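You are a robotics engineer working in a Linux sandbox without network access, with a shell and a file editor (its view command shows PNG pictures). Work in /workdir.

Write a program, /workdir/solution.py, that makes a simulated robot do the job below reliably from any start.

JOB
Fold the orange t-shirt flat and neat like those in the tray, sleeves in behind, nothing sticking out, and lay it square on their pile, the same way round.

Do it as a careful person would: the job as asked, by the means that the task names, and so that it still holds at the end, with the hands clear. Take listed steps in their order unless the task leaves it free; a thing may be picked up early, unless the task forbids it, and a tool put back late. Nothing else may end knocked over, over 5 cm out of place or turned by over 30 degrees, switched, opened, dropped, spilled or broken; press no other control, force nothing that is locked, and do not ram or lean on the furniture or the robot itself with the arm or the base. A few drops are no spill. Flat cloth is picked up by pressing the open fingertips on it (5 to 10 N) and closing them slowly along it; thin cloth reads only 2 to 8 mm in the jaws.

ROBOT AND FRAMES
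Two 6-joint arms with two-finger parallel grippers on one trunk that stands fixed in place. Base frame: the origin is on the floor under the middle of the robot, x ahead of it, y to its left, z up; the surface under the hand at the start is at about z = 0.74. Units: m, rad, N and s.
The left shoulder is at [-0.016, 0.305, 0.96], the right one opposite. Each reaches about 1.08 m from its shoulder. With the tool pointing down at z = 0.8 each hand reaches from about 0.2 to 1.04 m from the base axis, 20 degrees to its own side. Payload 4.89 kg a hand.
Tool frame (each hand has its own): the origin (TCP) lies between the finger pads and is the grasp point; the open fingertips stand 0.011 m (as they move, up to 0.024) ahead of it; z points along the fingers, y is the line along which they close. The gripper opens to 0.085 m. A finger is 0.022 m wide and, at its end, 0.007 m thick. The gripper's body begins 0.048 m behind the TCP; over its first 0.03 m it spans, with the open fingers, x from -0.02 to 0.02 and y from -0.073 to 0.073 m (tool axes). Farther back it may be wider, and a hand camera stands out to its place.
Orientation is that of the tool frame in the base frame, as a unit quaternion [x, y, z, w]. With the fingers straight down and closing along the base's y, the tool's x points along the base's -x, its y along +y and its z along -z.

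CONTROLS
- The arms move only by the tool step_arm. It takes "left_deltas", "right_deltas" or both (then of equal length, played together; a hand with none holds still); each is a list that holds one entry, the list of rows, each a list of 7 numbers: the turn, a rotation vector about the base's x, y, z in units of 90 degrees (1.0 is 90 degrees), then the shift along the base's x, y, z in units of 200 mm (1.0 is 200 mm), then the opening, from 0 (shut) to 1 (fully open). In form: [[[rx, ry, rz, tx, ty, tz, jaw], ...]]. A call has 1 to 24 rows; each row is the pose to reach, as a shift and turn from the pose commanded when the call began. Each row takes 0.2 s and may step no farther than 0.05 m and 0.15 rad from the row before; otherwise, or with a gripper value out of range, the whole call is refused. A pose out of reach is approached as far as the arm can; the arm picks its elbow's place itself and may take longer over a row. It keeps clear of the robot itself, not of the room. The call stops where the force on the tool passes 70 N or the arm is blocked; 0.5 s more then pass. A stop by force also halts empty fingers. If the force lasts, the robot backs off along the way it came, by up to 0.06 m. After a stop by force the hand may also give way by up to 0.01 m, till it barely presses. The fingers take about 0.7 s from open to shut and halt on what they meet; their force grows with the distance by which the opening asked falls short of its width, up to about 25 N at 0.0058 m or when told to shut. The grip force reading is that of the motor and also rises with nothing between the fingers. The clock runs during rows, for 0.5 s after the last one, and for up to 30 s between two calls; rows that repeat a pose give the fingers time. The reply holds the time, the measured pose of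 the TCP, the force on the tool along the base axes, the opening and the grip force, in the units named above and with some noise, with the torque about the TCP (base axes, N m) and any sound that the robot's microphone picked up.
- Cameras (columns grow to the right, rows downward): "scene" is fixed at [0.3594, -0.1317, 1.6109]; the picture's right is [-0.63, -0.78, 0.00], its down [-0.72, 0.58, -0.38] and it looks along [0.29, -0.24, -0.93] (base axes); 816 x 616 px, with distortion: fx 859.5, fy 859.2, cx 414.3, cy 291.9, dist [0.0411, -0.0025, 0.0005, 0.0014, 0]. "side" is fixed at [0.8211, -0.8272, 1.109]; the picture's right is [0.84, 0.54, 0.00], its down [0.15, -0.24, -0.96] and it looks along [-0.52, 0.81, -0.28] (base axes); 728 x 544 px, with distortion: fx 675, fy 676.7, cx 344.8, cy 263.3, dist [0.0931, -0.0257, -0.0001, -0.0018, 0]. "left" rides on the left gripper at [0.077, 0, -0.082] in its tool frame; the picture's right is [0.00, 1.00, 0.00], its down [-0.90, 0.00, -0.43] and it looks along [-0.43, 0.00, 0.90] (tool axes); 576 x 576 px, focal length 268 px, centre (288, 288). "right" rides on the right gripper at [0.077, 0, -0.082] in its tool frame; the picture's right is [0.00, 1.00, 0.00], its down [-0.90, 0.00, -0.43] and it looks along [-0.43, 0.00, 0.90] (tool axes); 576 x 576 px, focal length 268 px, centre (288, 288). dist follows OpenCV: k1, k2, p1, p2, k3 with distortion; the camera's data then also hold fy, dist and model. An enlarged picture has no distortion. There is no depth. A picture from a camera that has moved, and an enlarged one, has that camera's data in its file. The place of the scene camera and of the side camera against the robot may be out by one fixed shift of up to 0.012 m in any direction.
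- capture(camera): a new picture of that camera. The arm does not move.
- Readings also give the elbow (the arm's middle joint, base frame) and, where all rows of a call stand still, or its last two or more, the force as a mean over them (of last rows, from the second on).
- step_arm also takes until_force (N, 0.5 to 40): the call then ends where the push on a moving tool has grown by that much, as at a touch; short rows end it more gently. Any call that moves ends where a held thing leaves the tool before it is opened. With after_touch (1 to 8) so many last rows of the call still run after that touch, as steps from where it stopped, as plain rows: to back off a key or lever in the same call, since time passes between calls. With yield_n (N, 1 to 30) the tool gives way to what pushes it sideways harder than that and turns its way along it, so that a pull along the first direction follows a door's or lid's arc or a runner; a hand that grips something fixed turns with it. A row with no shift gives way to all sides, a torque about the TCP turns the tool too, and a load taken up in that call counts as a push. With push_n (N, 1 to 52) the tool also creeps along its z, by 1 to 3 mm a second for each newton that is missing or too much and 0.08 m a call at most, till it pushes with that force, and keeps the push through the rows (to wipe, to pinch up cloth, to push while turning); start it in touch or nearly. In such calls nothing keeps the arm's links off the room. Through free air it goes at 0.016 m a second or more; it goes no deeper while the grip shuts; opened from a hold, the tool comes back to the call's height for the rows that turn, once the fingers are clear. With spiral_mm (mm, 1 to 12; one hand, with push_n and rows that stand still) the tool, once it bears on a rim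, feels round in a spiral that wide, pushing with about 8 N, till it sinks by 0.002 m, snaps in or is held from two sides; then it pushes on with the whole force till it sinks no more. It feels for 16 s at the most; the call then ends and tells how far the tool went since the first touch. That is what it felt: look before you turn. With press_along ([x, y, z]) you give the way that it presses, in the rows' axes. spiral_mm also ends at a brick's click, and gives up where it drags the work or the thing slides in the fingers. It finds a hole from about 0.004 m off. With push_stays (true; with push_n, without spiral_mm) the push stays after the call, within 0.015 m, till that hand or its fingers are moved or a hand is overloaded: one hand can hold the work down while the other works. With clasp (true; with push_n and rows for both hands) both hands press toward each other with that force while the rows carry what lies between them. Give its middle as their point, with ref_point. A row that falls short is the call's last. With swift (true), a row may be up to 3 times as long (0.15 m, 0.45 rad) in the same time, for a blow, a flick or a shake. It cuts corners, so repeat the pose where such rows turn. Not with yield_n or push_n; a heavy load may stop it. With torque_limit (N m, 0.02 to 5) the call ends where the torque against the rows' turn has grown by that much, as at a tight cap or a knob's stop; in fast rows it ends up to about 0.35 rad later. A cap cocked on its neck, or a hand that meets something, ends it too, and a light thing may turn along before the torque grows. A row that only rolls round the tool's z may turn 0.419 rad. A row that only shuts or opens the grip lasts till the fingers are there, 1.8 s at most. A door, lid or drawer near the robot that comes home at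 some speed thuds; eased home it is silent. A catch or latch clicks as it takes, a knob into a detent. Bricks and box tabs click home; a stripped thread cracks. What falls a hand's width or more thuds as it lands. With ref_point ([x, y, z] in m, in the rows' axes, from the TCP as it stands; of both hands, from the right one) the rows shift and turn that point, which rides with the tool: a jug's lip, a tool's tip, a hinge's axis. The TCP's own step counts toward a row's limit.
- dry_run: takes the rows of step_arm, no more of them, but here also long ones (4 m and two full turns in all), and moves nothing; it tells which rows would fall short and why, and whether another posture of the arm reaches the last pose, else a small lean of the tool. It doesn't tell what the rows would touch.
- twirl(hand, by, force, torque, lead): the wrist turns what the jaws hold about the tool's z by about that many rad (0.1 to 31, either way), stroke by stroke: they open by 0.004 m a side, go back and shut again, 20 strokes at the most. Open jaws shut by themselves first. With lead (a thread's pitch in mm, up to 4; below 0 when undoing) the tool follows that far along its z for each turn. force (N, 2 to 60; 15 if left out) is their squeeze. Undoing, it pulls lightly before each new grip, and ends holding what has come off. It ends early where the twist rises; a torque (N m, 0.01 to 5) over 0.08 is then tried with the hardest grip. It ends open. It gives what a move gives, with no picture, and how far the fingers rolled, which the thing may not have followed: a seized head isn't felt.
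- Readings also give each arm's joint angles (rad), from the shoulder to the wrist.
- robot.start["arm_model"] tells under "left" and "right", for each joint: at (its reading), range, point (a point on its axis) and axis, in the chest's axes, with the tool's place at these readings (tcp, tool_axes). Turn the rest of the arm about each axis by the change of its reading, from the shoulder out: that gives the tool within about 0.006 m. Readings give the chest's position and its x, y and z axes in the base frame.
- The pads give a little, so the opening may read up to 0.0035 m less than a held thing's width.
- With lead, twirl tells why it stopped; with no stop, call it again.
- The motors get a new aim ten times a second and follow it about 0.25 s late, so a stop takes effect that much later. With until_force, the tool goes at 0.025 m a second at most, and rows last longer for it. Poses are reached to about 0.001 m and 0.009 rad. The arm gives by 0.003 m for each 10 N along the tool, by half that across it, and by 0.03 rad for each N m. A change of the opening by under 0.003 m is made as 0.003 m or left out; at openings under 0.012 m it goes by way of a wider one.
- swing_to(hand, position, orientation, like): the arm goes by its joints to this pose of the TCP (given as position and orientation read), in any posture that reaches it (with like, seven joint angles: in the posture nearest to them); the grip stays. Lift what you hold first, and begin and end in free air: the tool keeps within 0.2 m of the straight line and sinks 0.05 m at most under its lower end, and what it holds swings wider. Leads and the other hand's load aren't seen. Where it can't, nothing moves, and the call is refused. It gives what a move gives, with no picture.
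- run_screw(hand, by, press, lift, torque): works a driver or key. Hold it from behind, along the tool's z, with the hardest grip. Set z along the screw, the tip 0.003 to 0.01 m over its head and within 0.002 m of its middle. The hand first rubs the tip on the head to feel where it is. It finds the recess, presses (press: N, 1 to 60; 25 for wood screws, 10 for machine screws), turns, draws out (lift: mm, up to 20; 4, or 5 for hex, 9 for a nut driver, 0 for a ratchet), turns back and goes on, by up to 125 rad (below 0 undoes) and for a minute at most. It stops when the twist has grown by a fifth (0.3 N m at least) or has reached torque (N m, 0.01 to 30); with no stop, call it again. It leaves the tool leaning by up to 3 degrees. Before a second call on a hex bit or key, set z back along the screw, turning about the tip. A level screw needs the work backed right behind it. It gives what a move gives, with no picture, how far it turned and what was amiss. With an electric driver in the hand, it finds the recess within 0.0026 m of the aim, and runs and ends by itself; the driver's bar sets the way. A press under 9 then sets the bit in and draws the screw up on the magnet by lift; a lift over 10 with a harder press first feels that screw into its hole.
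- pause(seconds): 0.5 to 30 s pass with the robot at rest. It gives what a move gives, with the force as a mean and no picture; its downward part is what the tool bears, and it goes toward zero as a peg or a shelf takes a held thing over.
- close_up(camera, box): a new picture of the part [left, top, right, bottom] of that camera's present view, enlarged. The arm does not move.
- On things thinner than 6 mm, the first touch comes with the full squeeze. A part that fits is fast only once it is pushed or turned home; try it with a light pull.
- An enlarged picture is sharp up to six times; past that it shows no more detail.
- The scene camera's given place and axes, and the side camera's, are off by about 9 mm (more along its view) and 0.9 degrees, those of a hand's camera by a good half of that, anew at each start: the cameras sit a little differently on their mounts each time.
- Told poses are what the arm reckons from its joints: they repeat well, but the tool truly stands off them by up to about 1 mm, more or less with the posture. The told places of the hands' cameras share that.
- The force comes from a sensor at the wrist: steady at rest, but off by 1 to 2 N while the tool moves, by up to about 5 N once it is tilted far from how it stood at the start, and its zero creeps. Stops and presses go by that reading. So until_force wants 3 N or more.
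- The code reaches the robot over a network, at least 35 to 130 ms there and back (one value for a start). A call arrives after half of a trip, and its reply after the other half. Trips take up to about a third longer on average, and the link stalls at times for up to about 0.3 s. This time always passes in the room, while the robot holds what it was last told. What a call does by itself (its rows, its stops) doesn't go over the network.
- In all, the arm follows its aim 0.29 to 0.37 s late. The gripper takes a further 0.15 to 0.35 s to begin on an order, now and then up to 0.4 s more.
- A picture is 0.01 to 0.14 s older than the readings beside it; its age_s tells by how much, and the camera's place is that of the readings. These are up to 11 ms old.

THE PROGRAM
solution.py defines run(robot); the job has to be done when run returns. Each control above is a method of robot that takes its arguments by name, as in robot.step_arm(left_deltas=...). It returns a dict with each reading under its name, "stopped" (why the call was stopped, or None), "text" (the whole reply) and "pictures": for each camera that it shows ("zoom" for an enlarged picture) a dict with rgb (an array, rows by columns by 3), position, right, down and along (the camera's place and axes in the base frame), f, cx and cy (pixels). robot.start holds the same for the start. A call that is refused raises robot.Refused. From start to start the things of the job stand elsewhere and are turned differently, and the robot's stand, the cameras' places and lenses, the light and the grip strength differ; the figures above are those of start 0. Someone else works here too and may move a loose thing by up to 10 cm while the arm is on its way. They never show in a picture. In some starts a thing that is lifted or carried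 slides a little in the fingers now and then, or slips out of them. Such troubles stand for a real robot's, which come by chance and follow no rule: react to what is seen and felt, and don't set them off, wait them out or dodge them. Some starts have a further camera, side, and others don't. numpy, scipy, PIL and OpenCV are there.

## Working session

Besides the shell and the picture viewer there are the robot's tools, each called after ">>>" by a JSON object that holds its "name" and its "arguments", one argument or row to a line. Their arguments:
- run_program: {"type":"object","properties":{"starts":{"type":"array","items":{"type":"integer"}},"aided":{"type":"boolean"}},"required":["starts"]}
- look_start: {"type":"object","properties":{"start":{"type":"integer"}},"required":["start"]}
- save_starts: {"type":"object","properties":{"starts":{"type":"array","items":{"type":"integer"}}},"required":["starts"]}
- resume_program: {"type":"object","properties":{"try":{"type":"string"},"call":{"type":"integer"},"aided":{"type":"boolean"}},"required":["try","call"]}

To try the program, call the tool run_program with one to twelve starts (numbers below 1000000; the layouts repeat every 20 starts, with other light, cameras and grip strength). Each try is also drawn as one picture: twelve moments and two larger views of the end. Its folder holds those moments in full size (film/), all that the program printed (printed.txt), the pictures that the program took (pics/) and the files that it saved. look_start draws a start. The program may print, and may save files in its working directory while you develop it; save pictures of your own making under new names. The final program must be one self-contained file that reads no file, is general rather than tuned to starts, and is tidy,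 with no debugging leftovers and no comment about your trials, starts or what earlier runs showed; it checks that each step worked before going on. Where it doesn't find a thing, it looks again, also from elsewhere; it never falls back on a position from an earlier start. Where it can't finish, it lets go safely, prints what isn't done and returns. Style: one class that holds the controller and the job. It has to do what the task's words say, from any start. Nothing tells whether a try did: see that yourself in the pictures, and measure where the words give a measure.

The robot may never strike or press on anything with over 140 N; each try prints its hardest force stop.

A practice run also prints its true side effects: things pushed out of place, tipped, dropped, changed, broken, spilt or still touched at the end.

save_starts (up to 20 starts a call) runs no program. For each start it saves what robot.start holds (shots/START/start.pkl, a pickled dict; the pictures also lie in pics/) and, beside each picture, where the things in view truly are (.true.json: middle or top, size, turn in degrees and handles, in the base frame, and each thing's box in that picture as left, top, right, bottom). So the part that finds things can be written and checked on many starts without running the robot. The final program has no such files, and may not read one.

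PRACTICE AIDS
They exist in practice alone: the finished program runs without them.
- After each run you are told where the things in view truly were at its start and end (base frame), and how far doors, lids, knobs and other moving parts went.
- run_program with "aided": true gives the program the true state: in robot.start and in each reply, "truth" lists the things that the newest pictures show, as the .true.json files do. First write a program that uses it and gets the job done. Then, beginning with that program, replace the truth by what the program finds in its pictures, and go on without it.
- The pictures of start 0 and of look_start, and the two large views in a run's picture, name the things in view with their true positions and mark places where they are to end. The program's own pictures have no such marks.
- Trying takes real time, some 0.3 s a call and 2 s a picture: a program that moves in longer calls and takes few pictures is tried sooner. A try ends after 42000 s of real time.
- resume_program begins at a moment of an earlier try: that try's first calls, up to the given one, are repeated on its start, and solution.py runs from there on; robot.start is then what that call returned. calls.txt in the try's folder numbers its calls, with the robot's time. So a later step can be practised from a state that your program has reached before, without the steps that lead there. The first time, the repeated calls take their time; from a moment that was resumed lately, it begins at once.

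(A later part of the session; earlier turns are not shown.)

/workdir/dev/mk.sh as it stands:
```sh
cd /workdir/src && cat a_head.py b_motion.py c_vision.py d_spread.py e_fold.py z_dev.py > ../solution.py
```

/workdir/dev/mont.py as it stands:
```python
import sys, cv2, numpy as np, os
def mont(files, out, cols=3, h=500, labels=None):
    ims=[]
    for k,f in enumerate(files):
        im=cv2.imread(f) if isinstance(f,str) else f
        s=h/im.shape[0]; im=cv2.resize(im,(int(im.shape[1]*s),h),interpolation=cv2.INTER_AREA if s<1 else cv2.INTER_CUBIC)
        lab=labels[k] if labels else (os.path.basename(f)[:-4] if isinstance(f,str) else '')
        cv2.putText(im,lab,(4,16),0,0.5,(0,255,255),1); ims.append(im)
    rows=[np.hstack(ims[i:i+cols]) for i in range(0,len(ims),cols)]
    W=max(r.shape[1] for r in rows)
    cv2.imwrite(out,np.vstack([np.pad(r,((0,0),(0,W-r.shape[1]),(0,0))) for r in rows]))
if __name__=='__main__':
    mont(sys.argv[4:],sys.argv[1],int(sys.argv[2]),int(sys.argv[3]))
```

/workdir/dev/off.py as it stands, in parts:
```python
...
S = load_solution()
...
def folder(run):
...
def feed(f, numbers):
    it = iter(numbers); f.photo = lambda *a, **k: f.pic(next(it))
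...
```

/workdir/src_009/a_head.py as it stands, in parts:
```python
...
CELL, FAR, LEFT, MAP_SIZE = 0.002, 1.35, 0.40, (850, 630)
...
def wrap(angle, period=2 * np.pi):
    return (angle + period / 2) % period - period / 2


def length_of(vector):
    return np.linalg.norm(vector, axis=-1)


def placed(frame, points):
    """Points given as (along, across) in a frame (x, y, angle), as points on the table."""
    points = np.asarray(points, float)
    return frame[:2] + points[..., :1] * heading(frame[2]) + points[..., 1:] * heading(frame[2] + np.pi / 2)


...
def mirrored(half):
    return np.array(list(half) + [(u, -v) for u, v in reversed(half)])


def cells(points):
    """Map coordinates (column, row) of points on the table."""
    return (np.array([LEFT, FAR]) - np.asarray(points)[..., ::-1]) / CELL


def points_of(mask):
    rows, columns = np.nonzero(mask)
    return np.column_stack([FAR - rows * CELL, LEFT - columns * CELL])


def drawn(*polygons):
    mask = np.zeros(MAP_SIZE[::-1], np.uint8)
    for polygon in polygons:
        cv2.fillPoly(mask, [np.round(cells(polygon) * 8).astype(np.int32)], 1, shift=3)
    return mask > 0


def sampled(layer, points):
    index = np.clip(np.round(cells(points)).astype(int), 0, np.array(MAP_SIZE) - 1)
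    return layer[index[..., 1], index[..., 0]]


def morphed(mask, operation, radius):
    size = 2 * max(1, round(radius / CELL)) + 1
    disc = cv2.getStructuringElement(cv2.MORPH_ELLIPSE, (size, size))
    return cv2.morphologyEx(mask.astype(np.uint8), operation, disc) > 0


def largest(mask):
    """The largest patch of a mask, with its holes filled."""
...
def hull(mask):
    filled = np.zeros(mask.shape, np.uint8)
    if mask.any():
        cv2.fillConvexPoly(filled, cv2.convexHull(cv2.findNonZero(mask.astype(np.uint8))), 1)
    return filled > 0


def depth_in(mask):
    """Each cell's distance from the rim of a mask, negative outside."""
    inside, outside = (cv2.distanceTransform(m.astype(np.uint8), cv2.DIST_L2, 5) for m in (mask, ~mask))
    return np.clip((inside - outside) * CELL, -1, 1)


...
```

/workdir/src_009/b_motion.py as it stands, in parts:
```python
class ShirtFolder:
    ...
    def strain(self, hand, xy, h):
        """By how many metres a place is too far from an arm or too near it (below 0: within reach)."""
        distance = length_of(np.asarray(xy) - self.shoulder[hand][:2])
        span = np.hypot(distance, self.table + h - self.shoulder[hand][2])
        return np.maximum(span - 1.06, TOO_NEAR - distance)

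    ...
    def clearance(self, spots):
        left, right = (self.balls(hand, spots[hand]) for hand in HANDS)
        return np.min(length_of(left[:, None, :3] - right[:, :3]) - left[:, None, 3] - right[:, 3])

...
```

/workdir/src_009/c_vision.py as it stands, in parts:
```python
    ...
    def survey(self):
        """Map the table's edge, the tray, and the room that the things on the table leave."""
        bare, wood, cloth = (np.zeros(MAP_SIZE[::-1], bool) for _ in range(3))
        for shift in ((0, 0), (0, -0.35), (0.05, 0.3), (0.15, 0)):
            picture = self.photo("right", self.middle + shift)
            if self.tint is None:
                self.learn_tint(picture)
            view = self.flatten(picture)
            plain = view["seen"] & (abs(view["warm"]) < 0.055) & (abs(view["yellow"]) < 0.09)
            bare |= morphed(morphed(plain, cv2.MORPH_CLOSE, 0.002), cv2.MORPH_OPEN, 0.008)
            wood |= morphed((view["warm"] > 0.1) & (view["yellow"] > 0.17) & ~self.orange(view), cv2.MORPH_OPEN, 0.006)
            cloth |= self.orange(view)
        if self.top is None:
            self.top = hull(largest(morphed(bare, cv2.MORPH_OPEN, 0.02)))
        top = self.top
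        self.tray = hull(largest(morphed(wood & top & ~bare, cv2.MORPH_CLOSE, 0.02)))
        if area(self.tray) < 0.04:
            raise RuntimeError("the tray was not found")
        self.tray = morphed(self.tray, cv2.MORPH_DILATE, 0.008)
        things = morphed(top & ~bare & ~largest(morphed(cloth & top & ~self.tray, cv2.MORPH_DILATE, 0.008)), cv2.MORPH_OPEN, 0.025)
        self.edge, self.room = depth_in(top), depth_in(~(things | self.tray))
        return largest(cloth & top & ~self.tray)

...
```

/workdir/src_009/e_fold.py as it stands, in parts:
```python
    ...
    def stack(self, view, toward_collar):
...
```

```bash
cd /workdir; cat > dev/lay.py <<'EOF'
"""true layouts: N, tub frame, tray frame (x, y, angle of the long side)"""
import glob, pickle, numpy as np
def layout(k):
    T={}
    for m in pickle.load(open(glob.glob('/workdir/runs/01[01]_start%d/meta.pkl'%(100+k))[0],'rb'))['meta']: T.update(m['truth'])
    c=np.array(T['orange t-shirt']['centre']); N=np.round((c[:2]-[0.045,0.005])/0.05)*0.05+[0.045,0.005]
    g=lambda n: np.array([*T[n]['centre'][:2],np.radians(T[n]['yaw']+90)])
    return N,g('wash tub'),g('shirt tray'),T
if __name__=='__main__':
    L={}
    for k in range(20):
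        N,tub,tray,T=layout(k); L[k]=(N,tub,tray)
        print(k,np.round(N,3),np.round(tub[:2]-N,2),round(np.degrees(tub[2])),np.round(tray[:2]-N,2),round(np.degrees(tray[2])))
    print(T['shirt tray'],T['folded club shirt']); pickle.dump(L,open('/workdir/dev/layouts.pkl','wb'))
EOF
python3 dev/lay.py
cat > dev/t4.py <<'EOF'
from off import *
L=pickle.load(open('/workdir/dev/layouts.pkl','rb'))
def rect(a, b): return [(a / 2, b / 2), (a / 2, -b / 2), (-a / 2, -b / 2), (-a / 2, b / 2)]
f=folder('010_start100')
body=np.array([(0,.168),(.285,.175),(.435,.15),(.475,.055)]); sl=np.array([(.27,.20),(.37,.20)])
def ring(poly):
    poly=np.array(poly); return np.vstack([np.linspace(a,b,6,endpoint=False) for a,b in zip(poly,np.roll(poly,-1,0))])
out=ring(S.mirrored([(0,.168),(.27,.175),(.27,.205),(.38,.205),(.435,.15),(.475,.055)]))
G=np.stack(np.meshgrid(np.arange(.2,1.1,.01),np.arange(-.8,.2,.01)),-1).reshape(-1,2)
ims=[];labs=[]
for k in range(20):
    N,tub,tray=L[k]
    top=S.drawn(N+np.array([(-.22,.51),(.565,.51),(.565,-.675),(-.22,-.675)])); T=S.drawn(S.placed(tub,rect(.3,.23))); Y=S.drawn(S.placed(tray,rect(.32,.27)))
    room=np.minimum(np.minimum(S.depth_in(top)+.0,S.depth_in(~T)-.01),S.depth_in(~Y))
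    im=np.zeros((*top.shape,3),np.uint8); im[top]=(130,145,135); im[T]=(170,120,80); im[Y]=(100,160,200)
    res=[]
    for name,pts,col in (('hemL',[(.02,.155),(.02,-.155)],(0,0,255)),('colL',[(.42,.145),(.42,-.145)],(0,255,255))):
        best=(-9,)
        for a in np.radians(np.arange(0,360,5)):
            P=G[:,None]+S.placed(np.array([0,0,a]),out); m=S.sampled(room,P).min(1)
            H=G[:,None]+S.placed(np.array([0,0,a]),pts); r=-f.strain('left',H,0.).max(1)
            rr=-f.strain('right',P,0.).max(1)
            s=np.minimum(np.minimum(m,r),rr); i=s.argmax()
            if s[i]>best[0]: best=(s[i],G[i],a,m[i],r[i])
        cv2.polylines(im,[S.cells(S.placed(np.array([*best[1],best[2]]),out)).astype(np.int32)],True,col,2)
        res.append('%s %.3f a%.0f (room %.3f reach %.3f)'%(name,best[0],np.degrees(S.wrap(best[2])),best[3],best[4]))
    cv2.circle(im,tuple(S.cells((.06,.42)).astype(int).tolist()),int(1.03/S.CELL),(0,255,0),1)
    print(k,*res); ims.append(im[50:600,60:780]); labs.append(str(k))
mont(ims,'/workdir/view/a.png',5,290,labs)
EOF
cd dev; python3 t4.py
```

```text
Traceback (most recent call last):
  File "/workdir/dev/lay.py", line 12, in <module>
    N,tub,tray,T=layout(k); L[k]=(N,tub,tray)
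                 ~~~~~~^^^
  File "/workdir/dev/lay.py", line 8, in layout
    return N,g('wash tub'),g('shirt tray'),T
             ~^^^^^^^^^^^^
  File "/workdir/dev/lay.py", line 7, in <lambda>
    g=lambda n: np.array([*T[n]['centre'][:2],np.radians(T[n]['yaw']+90)])
                           ~^^^
KeyError: 'wash tub'
Traceback (most recent call last):
  File "/workdir/dev/t4.py", line 2, in <module>
    L=pickle.load(open('/workdir/dev/layouts.pkl','rb'))
                  ~~~~^^^^^^^^^^^^^^^^^^^^^^^^^^^^^^^^^
FileNotFoundError: [Errno 2] No such file or directory: '/workdir/dev/layouts.pkl'
```

View /workdir/view/a.png

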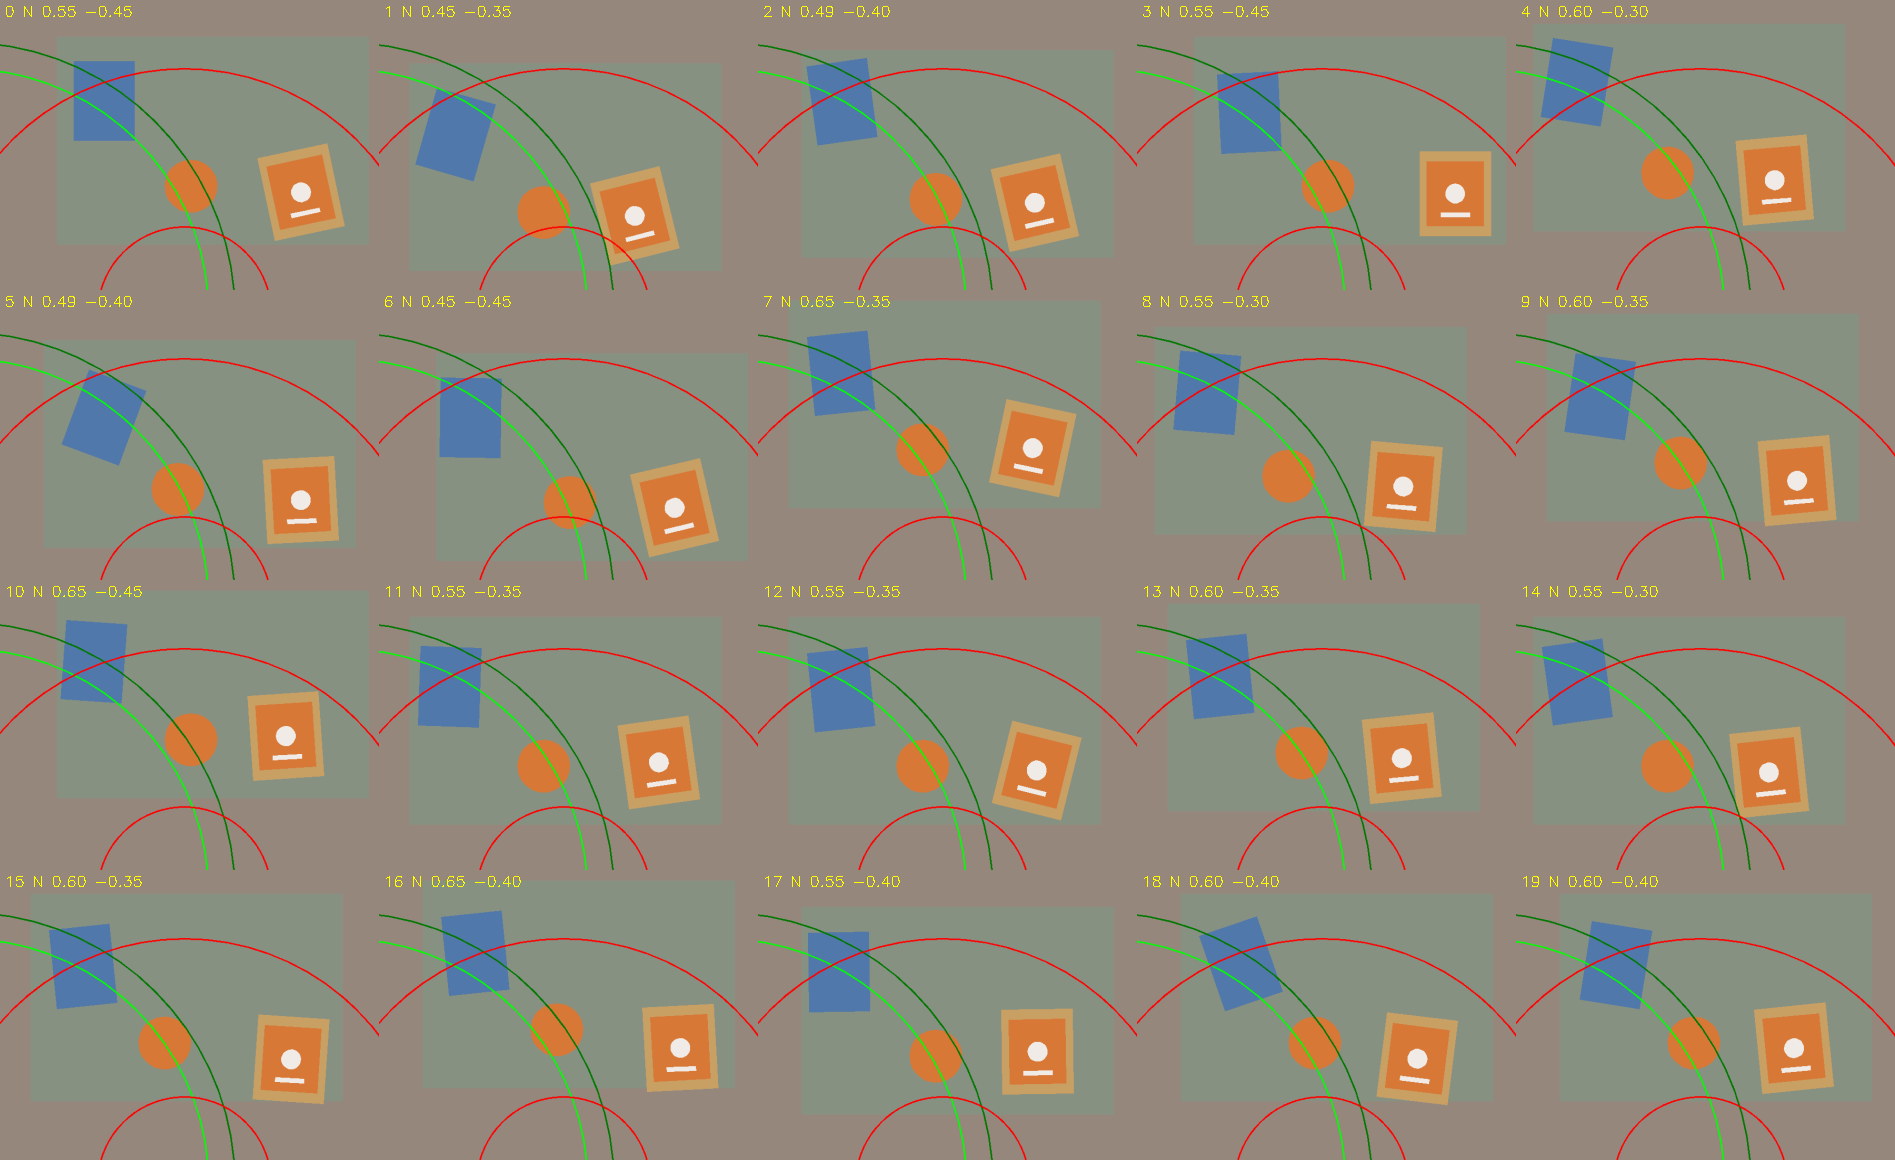

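```bash
cd /workdir; python3 - <<'EOF'
import glob,pickle,sys
sys.path.insert(0,'dev')
from mont import mont
fs=[]
for k in range(20):
    d=glob.glob('runs/01[01]_start%d'%(100+k))[0]; T={}
    for m in pickle.load(open(d+'/meta.pkl','rb'))['meta']: T.update(m['truth'])
    print(k,list(T)); fs.append(d+'/p004.jpg')
import cv2
mont([cv2.imread(f)[:400] for f in fs],'view/a.png',5,270,[str(k) for k in range(20)])
EOF
```

```text
0 ['orange t-shirt']
1 ['orange t-shirt']
2 ['orange t-shirt']
3 ['orange t-shirt']
4 ['orange t-shirt']
5 ['orange t-shirt']
6 ['orange t-shirt']
7 ['orange t-shirt', 'folded club shirt']
8 ['orange t-shirt', 'folded club shirt']
9 ['orange t-shirt']
10 ['orange t-shirt', 'folded club shirt']
11 ['orange t-shirt']
12 ['orange t-shirt', 'folded club shirt']
13 ['orange t-shirt']
14 ['orange t-shirt']
15 ['orange t-shirt']
16 ['orange t-shirt']
17 ['orange t-shirt', 'folded club shirt']
18 ['orange t-shirt']
19 ['orange t-shirt', 'folded club shirt']
```

View /workdir/view/a.png

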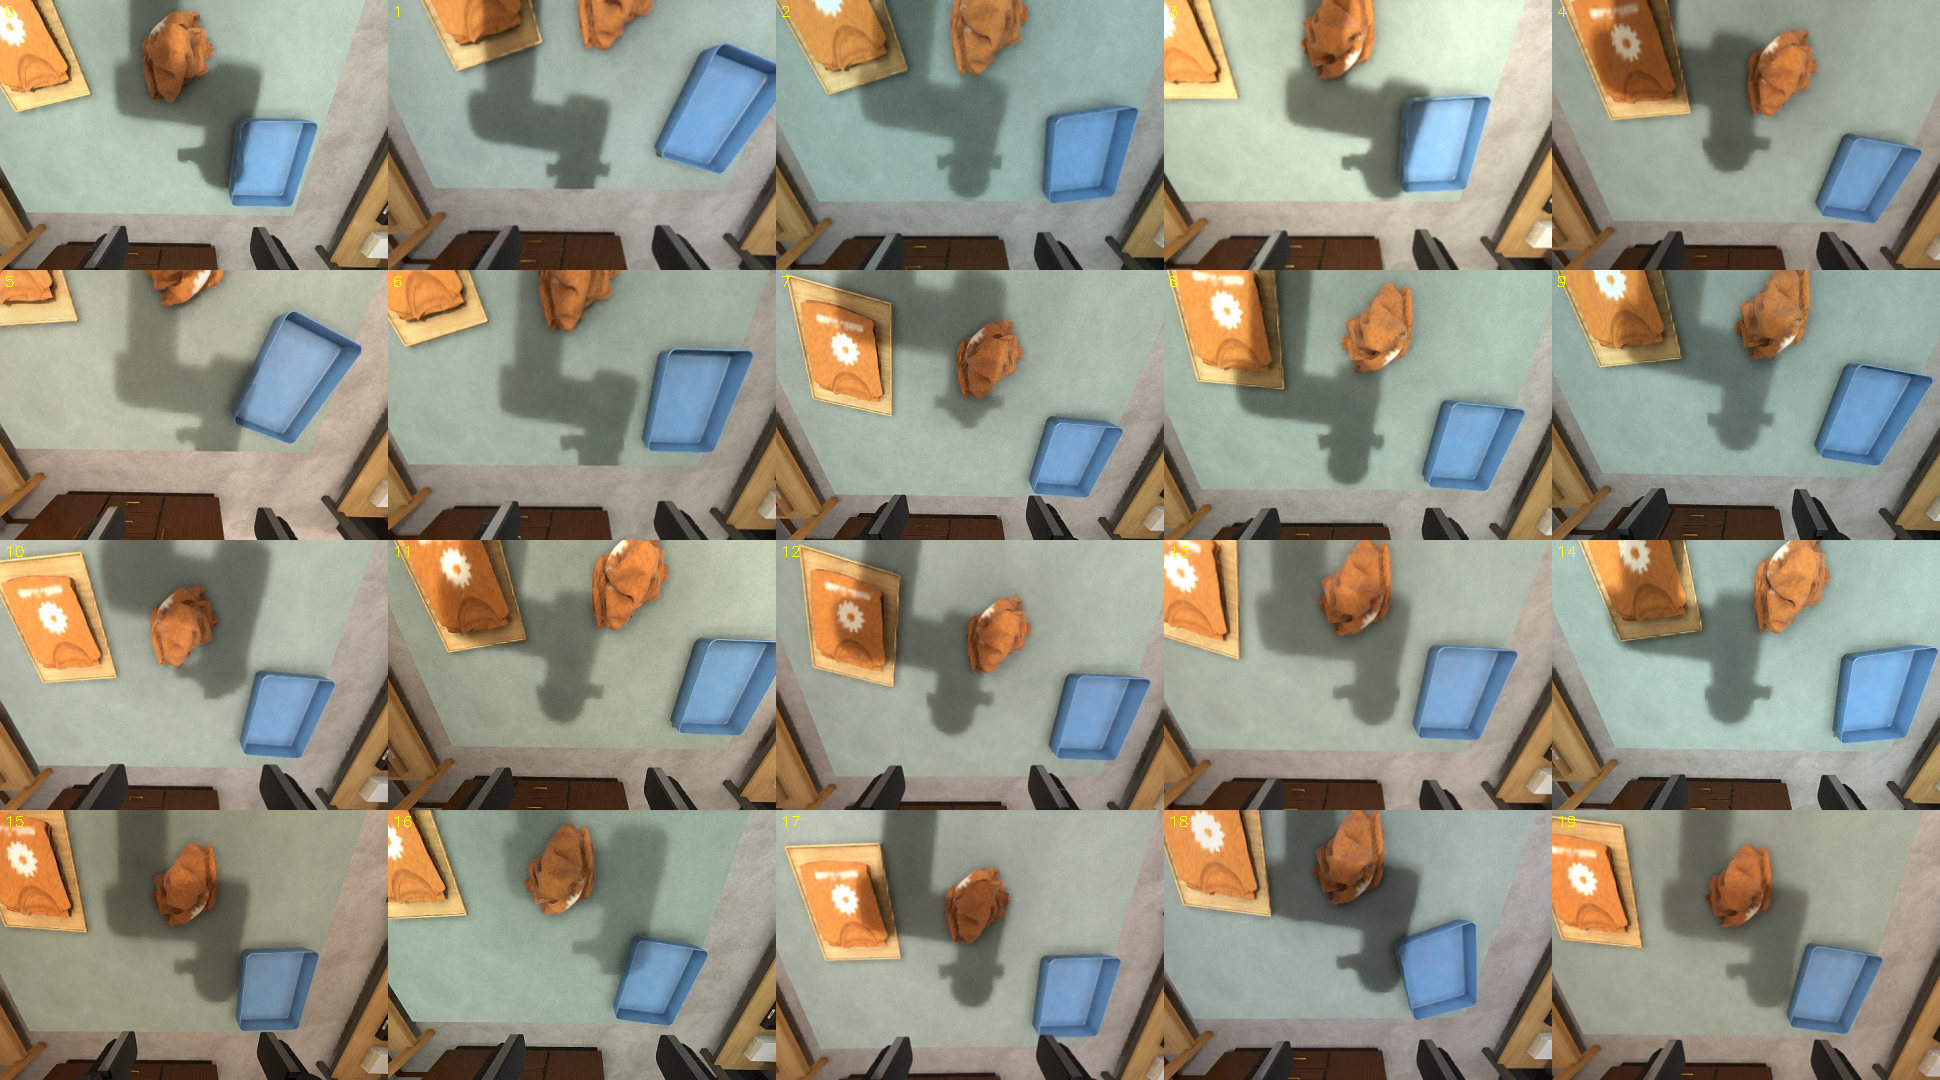

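```bash
cd /workdir; python3 - <<'EOF'
import re
s=open('src/c_vision.py').read()
s=s.replace("""            self.top = hull(largest(morphed(bare, cv2.MORPH_OPEN, 0.02)))
""","""            patch = points_of(largest(morphed(bare, cv2.MORPH_OPEN, 0.02)))
            self.top = drawn(cv2.boxPoints(cv2.minAreaRect(patch.astype(np.float32))))
""")
open('src/c_vision.py','w').write(s)
EOF
sh dev/mk.sh
cat > dev/maps.py <<'EOF'
from off import *
import glob
M={}
for k in range(20):
    f=folder(glob.glob('/workdir/runs/01[01]_start%d'%(100+k))[0].split('/')[-1]); feed(f,[1,2,3,4]); cloth=f.survey()
    M[k]=dict(top=f.top,tray=f.tray,things=(f.room<0)&~f.tray,cloth=cloth)
pickle.dump({k:{n:np.packbits(v) for n,v in m.items()} for k,m in M.items()},open('/workdir/dev/maps.pkl','wb'))
EOF
cat >> dev/off.py <<'EOF'
def maps(k):
    m=pickle.load(open('/workdir/dev/maps.pkl','rb'))[k]
    return {n:np.unpackbits(v)[:S.MAP_SIZE[0]*S.MAP_SIZE[1]].reshape(S.MAP_SIZE[::-1])>0 for n,v in m.items()}
EOF
cd dev; python3 maps.py; python3 - <<'EOF'
s=open('t4.py').read()
s=s.replace("L=pickle.load(open('/workdir/dev/layouts.pkl','rb'))\n","")
a=s.index("    N,tub,tray=L[k]"); b=s.index("    room=")
s=s[:a]+"    m=maps(k); top,T,Y=m['top'],m['things'],m['tray']\n"+s[b:]
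open('t4.py','w').write(s)
EOF
python3 t4.py
```

```text
0 hemL 0.034 a-25 (room 0.034 reach 0.041) colL 0.030 a150 (room 0.030 reach 0.034)
1 hemL 0.032 a-20 (room 0.032 reach 0.069) colL 0.030 a110 (room 0.030 reach 0.036)
2 hemL 0.048 a-20 (room 0.048 reach 0.055) colL 0.035 a120 (room 0.035 reach 0.051)
3 hemL 0.020 a-30 (room 0.020 reach 0.026) colL 0.018 a125 (room 0.018 reach 0.025)
4 hemL 0.056 a-10 (room 0.056 reach 0.066) colL 0.072 a165 (room 0.072 reach 0.130)
5 hemL 0.036 a-30 (room 0.037 reach 0.037) colL 0.035 a140 (room 0.035 reach 0.038)
6 hemL 0.044 a-45 (room 0.044 reach 0.055) colL 0.052 a125 (room 0.052 reach 0.100)
7 hemL 0.056 a-20 (room 0.056 reach 0.077) colL 0.067 a160 (room 0.068 reach 0.077)
8 hemL 0.065 a-20 (room 0.065 reach 0.078) colL 0.058 a160 (room 0.058 reach 0.082)
9 hemL 0.043 a-20 (room 0.043 reach 0.047) colL 0.042 a160 (room 0.042 reach 0.050)
10 hemL 0.023 a-20 (room 0.023 reach 0.025) colL 0.042 a165 (room 0.042 reach 0.048)
11 hemL 0.057 a-20 (room 0.057 reach 0.060) colL 0.056 a160 (room 0.056 reach 0.069)
12 hemL 0.073 a-20 (room 0.079 reach 0.073) colL 0.068 a160 (room 0.068 reach 0.069)
13 hemL 0.066 a-30 (room 0.069 reach 0.066) colL 0.059 a150 (room 0.059 reach 0.062)
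14 hemL 0.050 a-15 (room 0.050 reach 0.081) colL 0.044 a165 (room 0.047 reach 0.152)
15 hemL 0.058 a-25 (room 0.058 reach 0.064) colL 0.052 a155 (room 0.052 reach 0.057)
16 hemL 0.057 a-30 (room 0.057 reach 0.070) colL 0.057 a160 (room 0.062 reach 0.064)
17 hemL 0.041 a-20 (room 0.041 reach 0.056) colL 0.047 a165 (room 0.049 reach 0.047)
18 hemL 0.029 a-70 (room 0.029 reach 0.230) colL 0.026 a155 (room 0.026 reach 0.039)
19 hemL 0.049 a-30 (room 0.050 reach 0.065) colL 0.048 a150 (room 0.049 reach 0.048)
```

View /workdir/view/a.png

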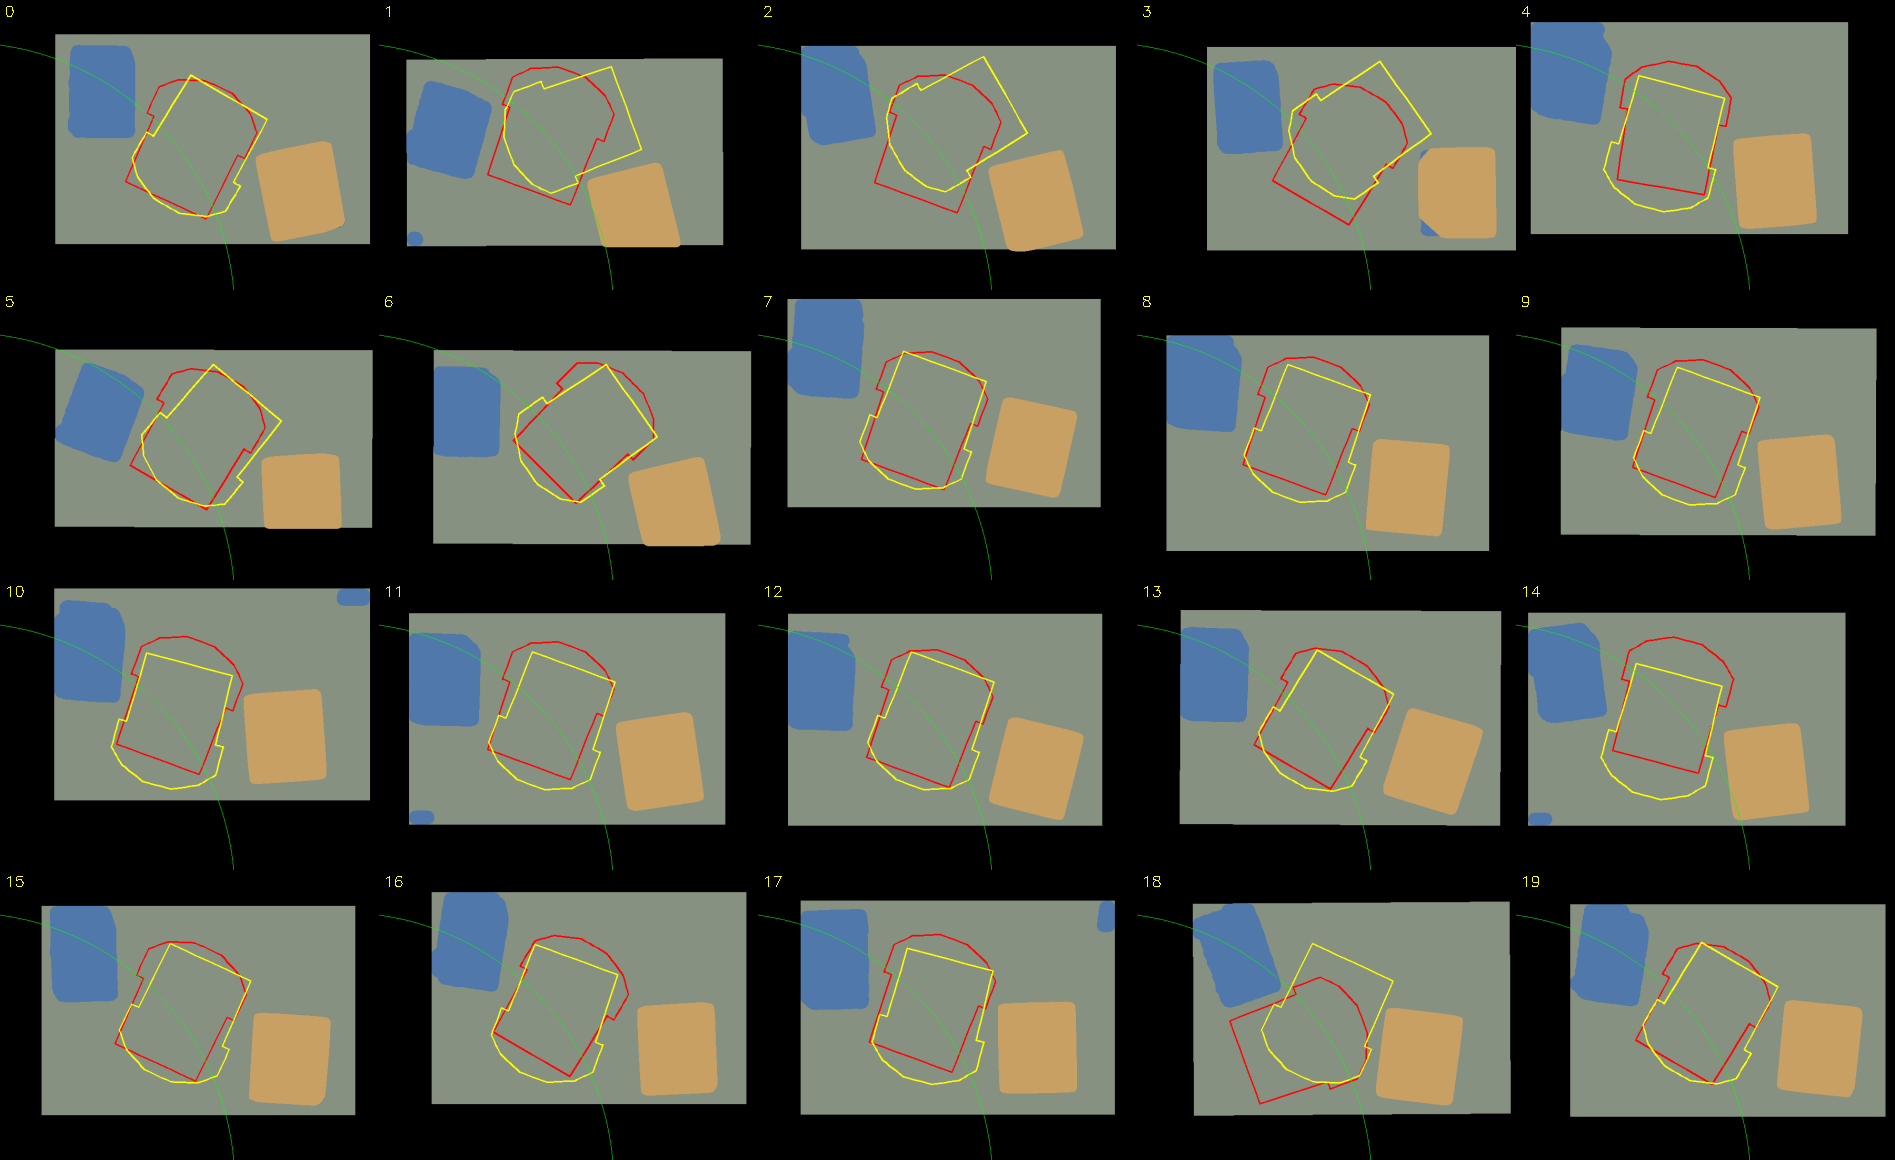

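```bash
cd /workdir/dev; cat > t5.py <<'EOF'
from off import *
f=folder('010_start100')
def ring(poly):
    poly=np.array(poly); return np.vstack([np.linspace(a,b,6,endpoint=False) for a,b in zip(poly,np.roll(poly,-1,0))])
out=ring(S.mirrored([(0,.168),(.27,.175),(.27,.205),(.38,.205),(.435,.15),(.475,.055)]))
G=np.stack(np.meshgrid(np.arange(.2,1.1,.01),np.arange(-.9,.3,.01)),-1).reshape(-1,2)
def spot(xy,h,yaw): return dict(xy=np.array(xy),h=h,yaw=yaw,lean=np.zeros(2))
for k in range(20):
    m=maps(k); top,T,Y=m['top'],m['things'],m['tray']
    room=np.minimum(np.minimum(S.depth_in(top)+.0,S.depth_in(~T)-.01),S.depth_in(~Y))
    res=[]
    best={n:(-9,) for n in ('any','hem','sho','side')}
    for a in np.radians(np.arange(0,360,10)):
        fr=np.array([0,0,a]); P=G[:,None]+S.placed(fr,out); mm=np.minimum(S.sampled(room,P).min(1),.05-f.strain('right',P,0.).max(1)-.05)
        ok=mm>-.06
        if not ok.any(): continue
        g=G[ok]; mm=mm[ok]
        def reach(pts): return np.min([-f.strain('left',g+S.placed(fr,p[:2]),p[2]) for p in pts],0)
        opts={'any':np.ones(len(g))}
        opts['hem']=np.max([reach([(.02,s*.155,0),(.5,s*.155,.47)]) for s in (1,-1)],0)
        opts['sho']=np.max([reach([(.42,s*.145,0),(-.03,s*.145,.43)]) for s in (1,-1)],0)
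        opts['side']=np.max([reach([(u,s*.155,0),(u,-s*.27,.43)]) for s in (1,-1) for u in (.02,.42)],0)
        for n,r in opts.items():
            s=np.where(r>0,mm,-9); i=s.argmax()
            if s[i]>best[n][0]: best[n]=(s[i],g[i],a)
    # two-handed side folds at the placement with the near end in reach
    print(k,*['%s %.3f a%.0f |'%(n,b[0],np.degrees(S.wrap(b[2]))) if len(b)>1 else n+' none |' for n,b in best.items()],end=' ')
    fr=np.array([*best['side'][1],best['side'][2]])
    for s in (1,-1):
        gaps=[]
        for v,h in ((.155,0),(.1,.06),(.045,.01)):
            pts=sorted([S.placed(fr,(u,s*v)) for u in (.02,.42)],key=lambda p:S.length_of(p-(.06,.42)))
            gaps.append(f.clearance({hand:spot(p,h,f.reach(hand,p,0)[0]) for hand,p in zip(S.HANDS,pts)}))
        print('gap %.2f'%min(gaps),end=' ')
    print()
EOF
python3 t5.py
```

```text
0 any 0.057 a-20 | hem 0.013 a-170 | sho 0.000 a10 | side 0.040 a-20 | gap 0.03 gap 0.01 
1 any 0.036 a100 | hem 0.002 a30 | sho 0.004 a-10 | side 0.032 a-20 | gap 0.04 gap 0.02 
2 any 0.050 a-20 | hem 0.022 a-180 | sho 0.018 a0 | side 0.050 a-20 | gap 0.01 gap -0.01 
3 any 0.075 a-10 | hem 0.012 a-160 | sho -0.004 a-150 | side 0.036 a-30 | gap 0.05 gap 0.01 
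4 any 0.072 a170 | hem 0.064 a170 | sho 0.044 a-180 | side 0.072 a170 | gap 0.02 gap 0.04 
5 any 0.060 a-20 | hem 0.010 a40 | sho -0.000 a10 | side 0.046 a-30 | gap 0.04 gap 0.01 
6 any 0.066 a-10 | hem 0.032 a40 | sho 0.032 a40 | side 0.061 a-20 | gap 0.03 gap 0.01 
7 any 0.067 a160 | hem 0.038 a80 | sho 0.034 a0 | side 0.067 a160 | gap 0.01 gap 0.04 
8 any 0.073 a-10 | hem 0.052 a-180 | sho 0.052 a0 | side 0.073 a-10 | gap -0.00 gap -0.01 
9 any 0.062 a-20 | hem 0.025 a-180 | sho 0.028 a10 | side 0.062 a-20 | gap 0.01 gap -0.01 
10 any 0.053 a170 | hem 0.012 a-170 | sho 0.009 a10 | side 0.045 a170 | gap -0.00 gap 0.00 
11 any 0.072 a-10 | hem 0.056 a-180 | sho 0.052 a10 | side 0.072 a-10 | gap -0.01 gap -0.03 
12 any 0.087 a-10 | hem 0.056 a-180 | sho 0.060 a0 | side 0.087 a-10 | gap -0.00 gap -0.01 
13 any 0.092 a-10 | hem 0.050 a-170 | sho 0.036 a0 | side 0.091 a-20 | gap 0.02 gap 0.00 
14 any 0.049 a-20 | hem 0.040 a170 | sho 0.029 a0 | side 0.049 a-20 | gap 0.05 gap 0.01 
15 any 0.072 a-10 | hem 0.030 a-170 | sho 0.026 a10 | side 0.066 a-20 | gap 0.01 gap -0.01 
16 any 0.077 a170 | hem 0.033 a-170 | sho 0.034 a10 | side 0.073 a160 | gap 0.00 gap 0.02 
17 any 0.054 a-10 | hem 0.035 a-180 | sho 0.034 a0 | side 0.049 a170 | gap 0.01 gap 0.02 
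18 any 0.029 a-70 | hem -0.004 a110 | sho 0.002 a-80 | side 0.029 a-70 | gap 0.24 gap 0.13 
19 any 0.068 a160 | hem 0.021 a-170 | sho 0.027 a-120 | side 0.061 a-20 | gap 0.03 gap 0.01 
```

```bash
cd /workdir/dev; cat > chain.py <<'EOF'
import numpy as np, cv2
def sim(rows, L=0.45, n=18, cd=2.0, mu=0.5, tau=0.09, T=None, rec=False):
    """rows: (x,h) every 0.2 s. cd: 0.5*rho*Cd/sigma per m"""
    rows=np.array(rows,float); dt=0.002; l=L/n
    p=rows[0]+np.column_stack([np.zeros(n+1),-l*np.arange(n+1)]); v=np.zeros_like(p); a=b=rows[0].copy(); out=[]
    ts=np.arange(len(rows))*0.2
    for s in range(int((ts[-1]+0.8)/dt)):
        t=np.floor(s*dt/0.1)*0.1; aim=np.array([np.interp(t,ts,rows[:,i]) for i in (0,1)])
        a=a+(aim-a)*dt/tau; b=b+(a-b)*dt/tau
        tg=np.gradient(p,axis=0); tg/=np.linalg.norm(tg,axis=1)[:,None]+1e-9; nr=tg[:,::-1]*[1,-1]; vn=(v*nr).sum(1)
        v+=dt*(np.array([0,-9.81])-(cd*abs(vn)*vn)[:,None]*nr-0.3*v); q=p+v*dt; pen=np.zeros(n+1)
        for it in range(10):
            q[0]=b
            for o in (0,1):
                i=np.arange(o,n,2); d=q[i+1]-q[i]; m=np.linalg.norm(d,axis=1)[:,None]; c=d*(1-l/m)*0.5
                q[i]+=c*(i>0)[:,None]; q[i+1]-=c*(1+(i==0))[:,None]
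            pen+=np.maximum(0,-q[:,1]); q[:,1]=np.maximum(q[:,1],0)
        dx=q[:,0]-p[:,0]; q[:,0]-=np.sign(dx)*np.minimum(abs(dx),mu*pen); q[0]=b
        v=(q-p)/dt; p=q
        if rec and s%50==0: out.append(p.copy())
    return p,out
def path(x0,x1,H,fwd,pause,down,end):
    rows=[(x0,H)]+[(x0+(x1-x0)*(i+1)/fwd,H) for i in range(fwd)]+[(x1,H-d) for d in pause]
    h=rows[-1][1]
    return rows+[(x1+(end-x1)*(i+1)/down,h+(0.012-h)*(i+1)/down) for i in range(down)]
if __name__=='__main__':
    V={'A 3 fwd, .12 drop, 4 back':path(-.42,0,.48,3,[.13],4,-.3),'B 3 fwd, 2 drop':path(-.42,0,.48,3,[.1,.24],3,-.3),'C 3 fwd, 4 back':path(-.42,0,.48,3,[],4,-.3),
       'D 2 fwd .28':path(-.28,0,.48,2,[.13],4,-.3),'E 4 fwd':path(-.42,0,.48,4,[.13],4,-.3),
       'F descending':[(-.42,.5),(-.28,.5),(-.14,.49),(-.02,.42),(0,.28),(-.08,.17),(-.19,.08),(-.3,.012)],
       'G':[(-.42,.5),(-.28,.5),(-.14,.5),(0,.47),(0,.33),(-.04,.2),(-.13,.1),(-.22,.04),(-.3,.012)]}
    im=np.full((len(V)*170,1500,3),255,np.uint8)
    for r,(k,rows) in enumerate(V.items()):
        res=[]
        for c,(cd,tau) in enumerate(((0.5,.09),(2.5,.09),(5,.12))):
            p,out=sim(rows,cd=cd,tau=tau,rec=True); res.append('%.3f'%p[-1,0])
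            for q in out: cv2.polylines(im,[(q*[300,-300]+[c*500+260,r*170+165]).astype(np.int32)],False,(0,0,0),1)
            cv2.polylines(im,[(p*[300,-300]+[c*500+260,r*170+165]).astype(np.int32)],False,(0,0,255),2)
        print(k,res); cv2.putText(im,k,(5,r*170+14),0,.45,(255,0,0))
    cv2.imwrite('/workdir/view/a.png',im)
EOF
time python3 chain.py
```

```text
A 3 fwd, .12 drop, 4 back ['0.049', '-0.051', '-0.150']
B 3 fwd, 2 drop ['-0.001', '-0.101', '-0.150']
C 3 fwd, 4 back ['0.049', '-0.021', '-0.106']
D 2 fwd .28 ['-0.051', '-0.101', '-0.150']
E 4 fwd ['0.049', '-0.051', '-0.100']
F descending ['-0.151', '-0.201', '-0.250']
G ['0.049', '-0.151', '-0.200']
real	0m11.742s
user	0m11.745s
sys	0m0.041s
```

View /workdir/view/a.png

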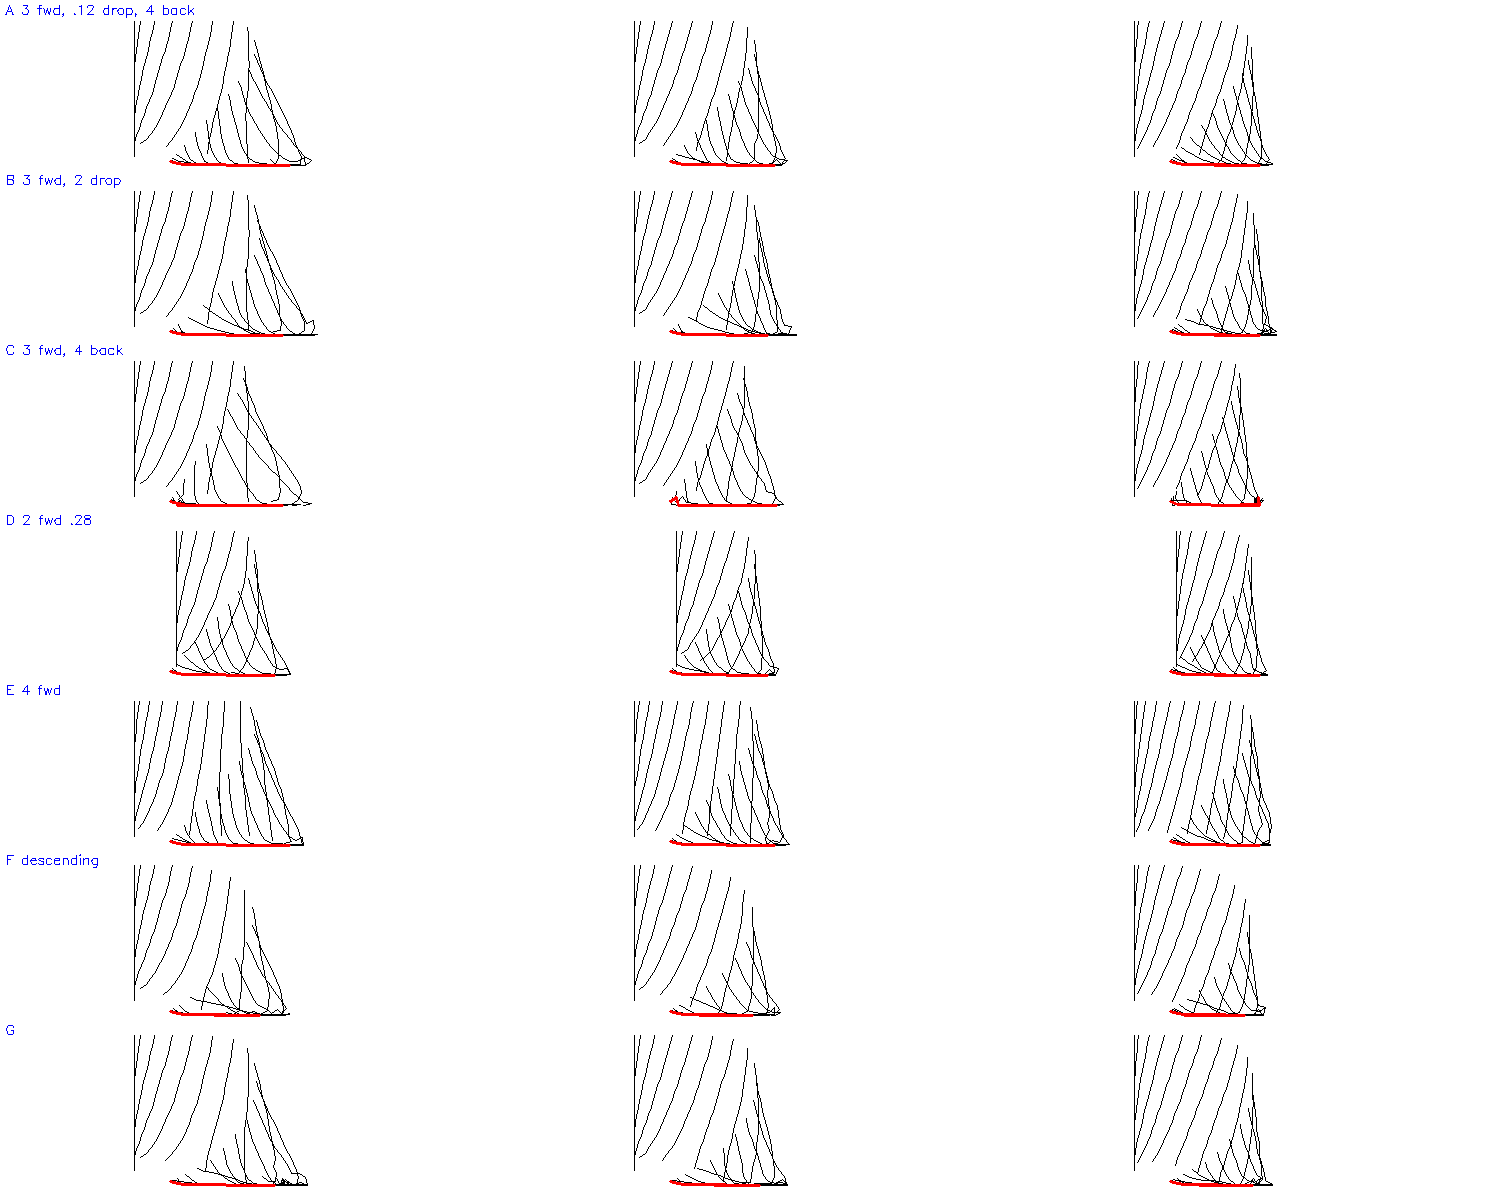

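```bash
cd /workdir; sed -n '/did shoulders/,/STAGE fold/p' runs/009_start8/log.txt | cut -c1-220; grep -n "" runs/009_start8/calls.txt | sed -n '160,170p' | cut -c1-150; grep -l "left the tool" runs/009*/log.txt; grep -h "left the tool" runs/009*/log.txt | cut -c1-200 | head
```

```text
[ 243.7  2477] did shoulders
[ 246.5  2478]   #158 right_d,swift rows 6 dt 2.8  | r [0.605, -0.474, 1.315] w0.0851 F[-1.1, -1.0, 0.9]
[ 249.2  2481]   #160 right_d,swift rows 5 dt 2.7  | r [0.592, -0.81, 1.314] w0.0851 F[0.0, -1.4, 1.5]
[ 251.4  2483]   #162 right_d,swift rows 7 dt 2.2  | r [0.654, -0.175, 1.314] w0.0851 F[0.0, -1.5, 2.1]
[ 253.2  2485]   #164 right_d,swift rows 5 dt 1.8  | r [0.725, -0.468, 1.314] w0.0851 F[0.1, -0.2, 0.9]
[ 254.8  2486]   #166 right_d,swift rows 4 dt 1.6  | r [0.59, -0.295, 1.314] w0.0851 F[-0.5, -0.4, 0.9]
[ 254.8  2488] PIC 67 judge corners [[0.424, -0.53, 0.744], [0.314, -0.213, 0.75], [0.634, -0.106, 0.741], [0.761, -0.403, 0.741]] neck [0.811, -0.208, 0.742] open 0.89 top 0.766
[ 254.8  2488] JUDGE frame [ 0.376 -0.372  0.351] spread 0.983 sleeves 0.03 up 0 area 0.1631
[ 254.8  2488] STAGE fold
160:160 249.2 s step_arm
161:161 249.2 s capture
162:162 251.4 s step_arm
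163:163 251.4 s capture
164:164 253.2 s step_arm
165:165 253.3 s capture
166:166 254.8 s step_arm
167:167 254.9 s capture
168:168 257.0 s step_arm
169:169 257.0 s capture
170:170 258.8 s step_arm
runs/009_start4/log.txt
[ 548.4  3969]   #339 left_de,right_d,swift rows 11 dt 3.7 stopped in row 11 (right hand): the held thing left the tool; the commanded pose is now th | l [0.465, 0.09, 1.218] w0.0353 F[0.0, 0.5, 0.3] 
[ 548.4  3969] TROUBLE a move was stopped: stopped in row 11 (right hand): the held thing left the tool; the commanded pose is now the measured one
```

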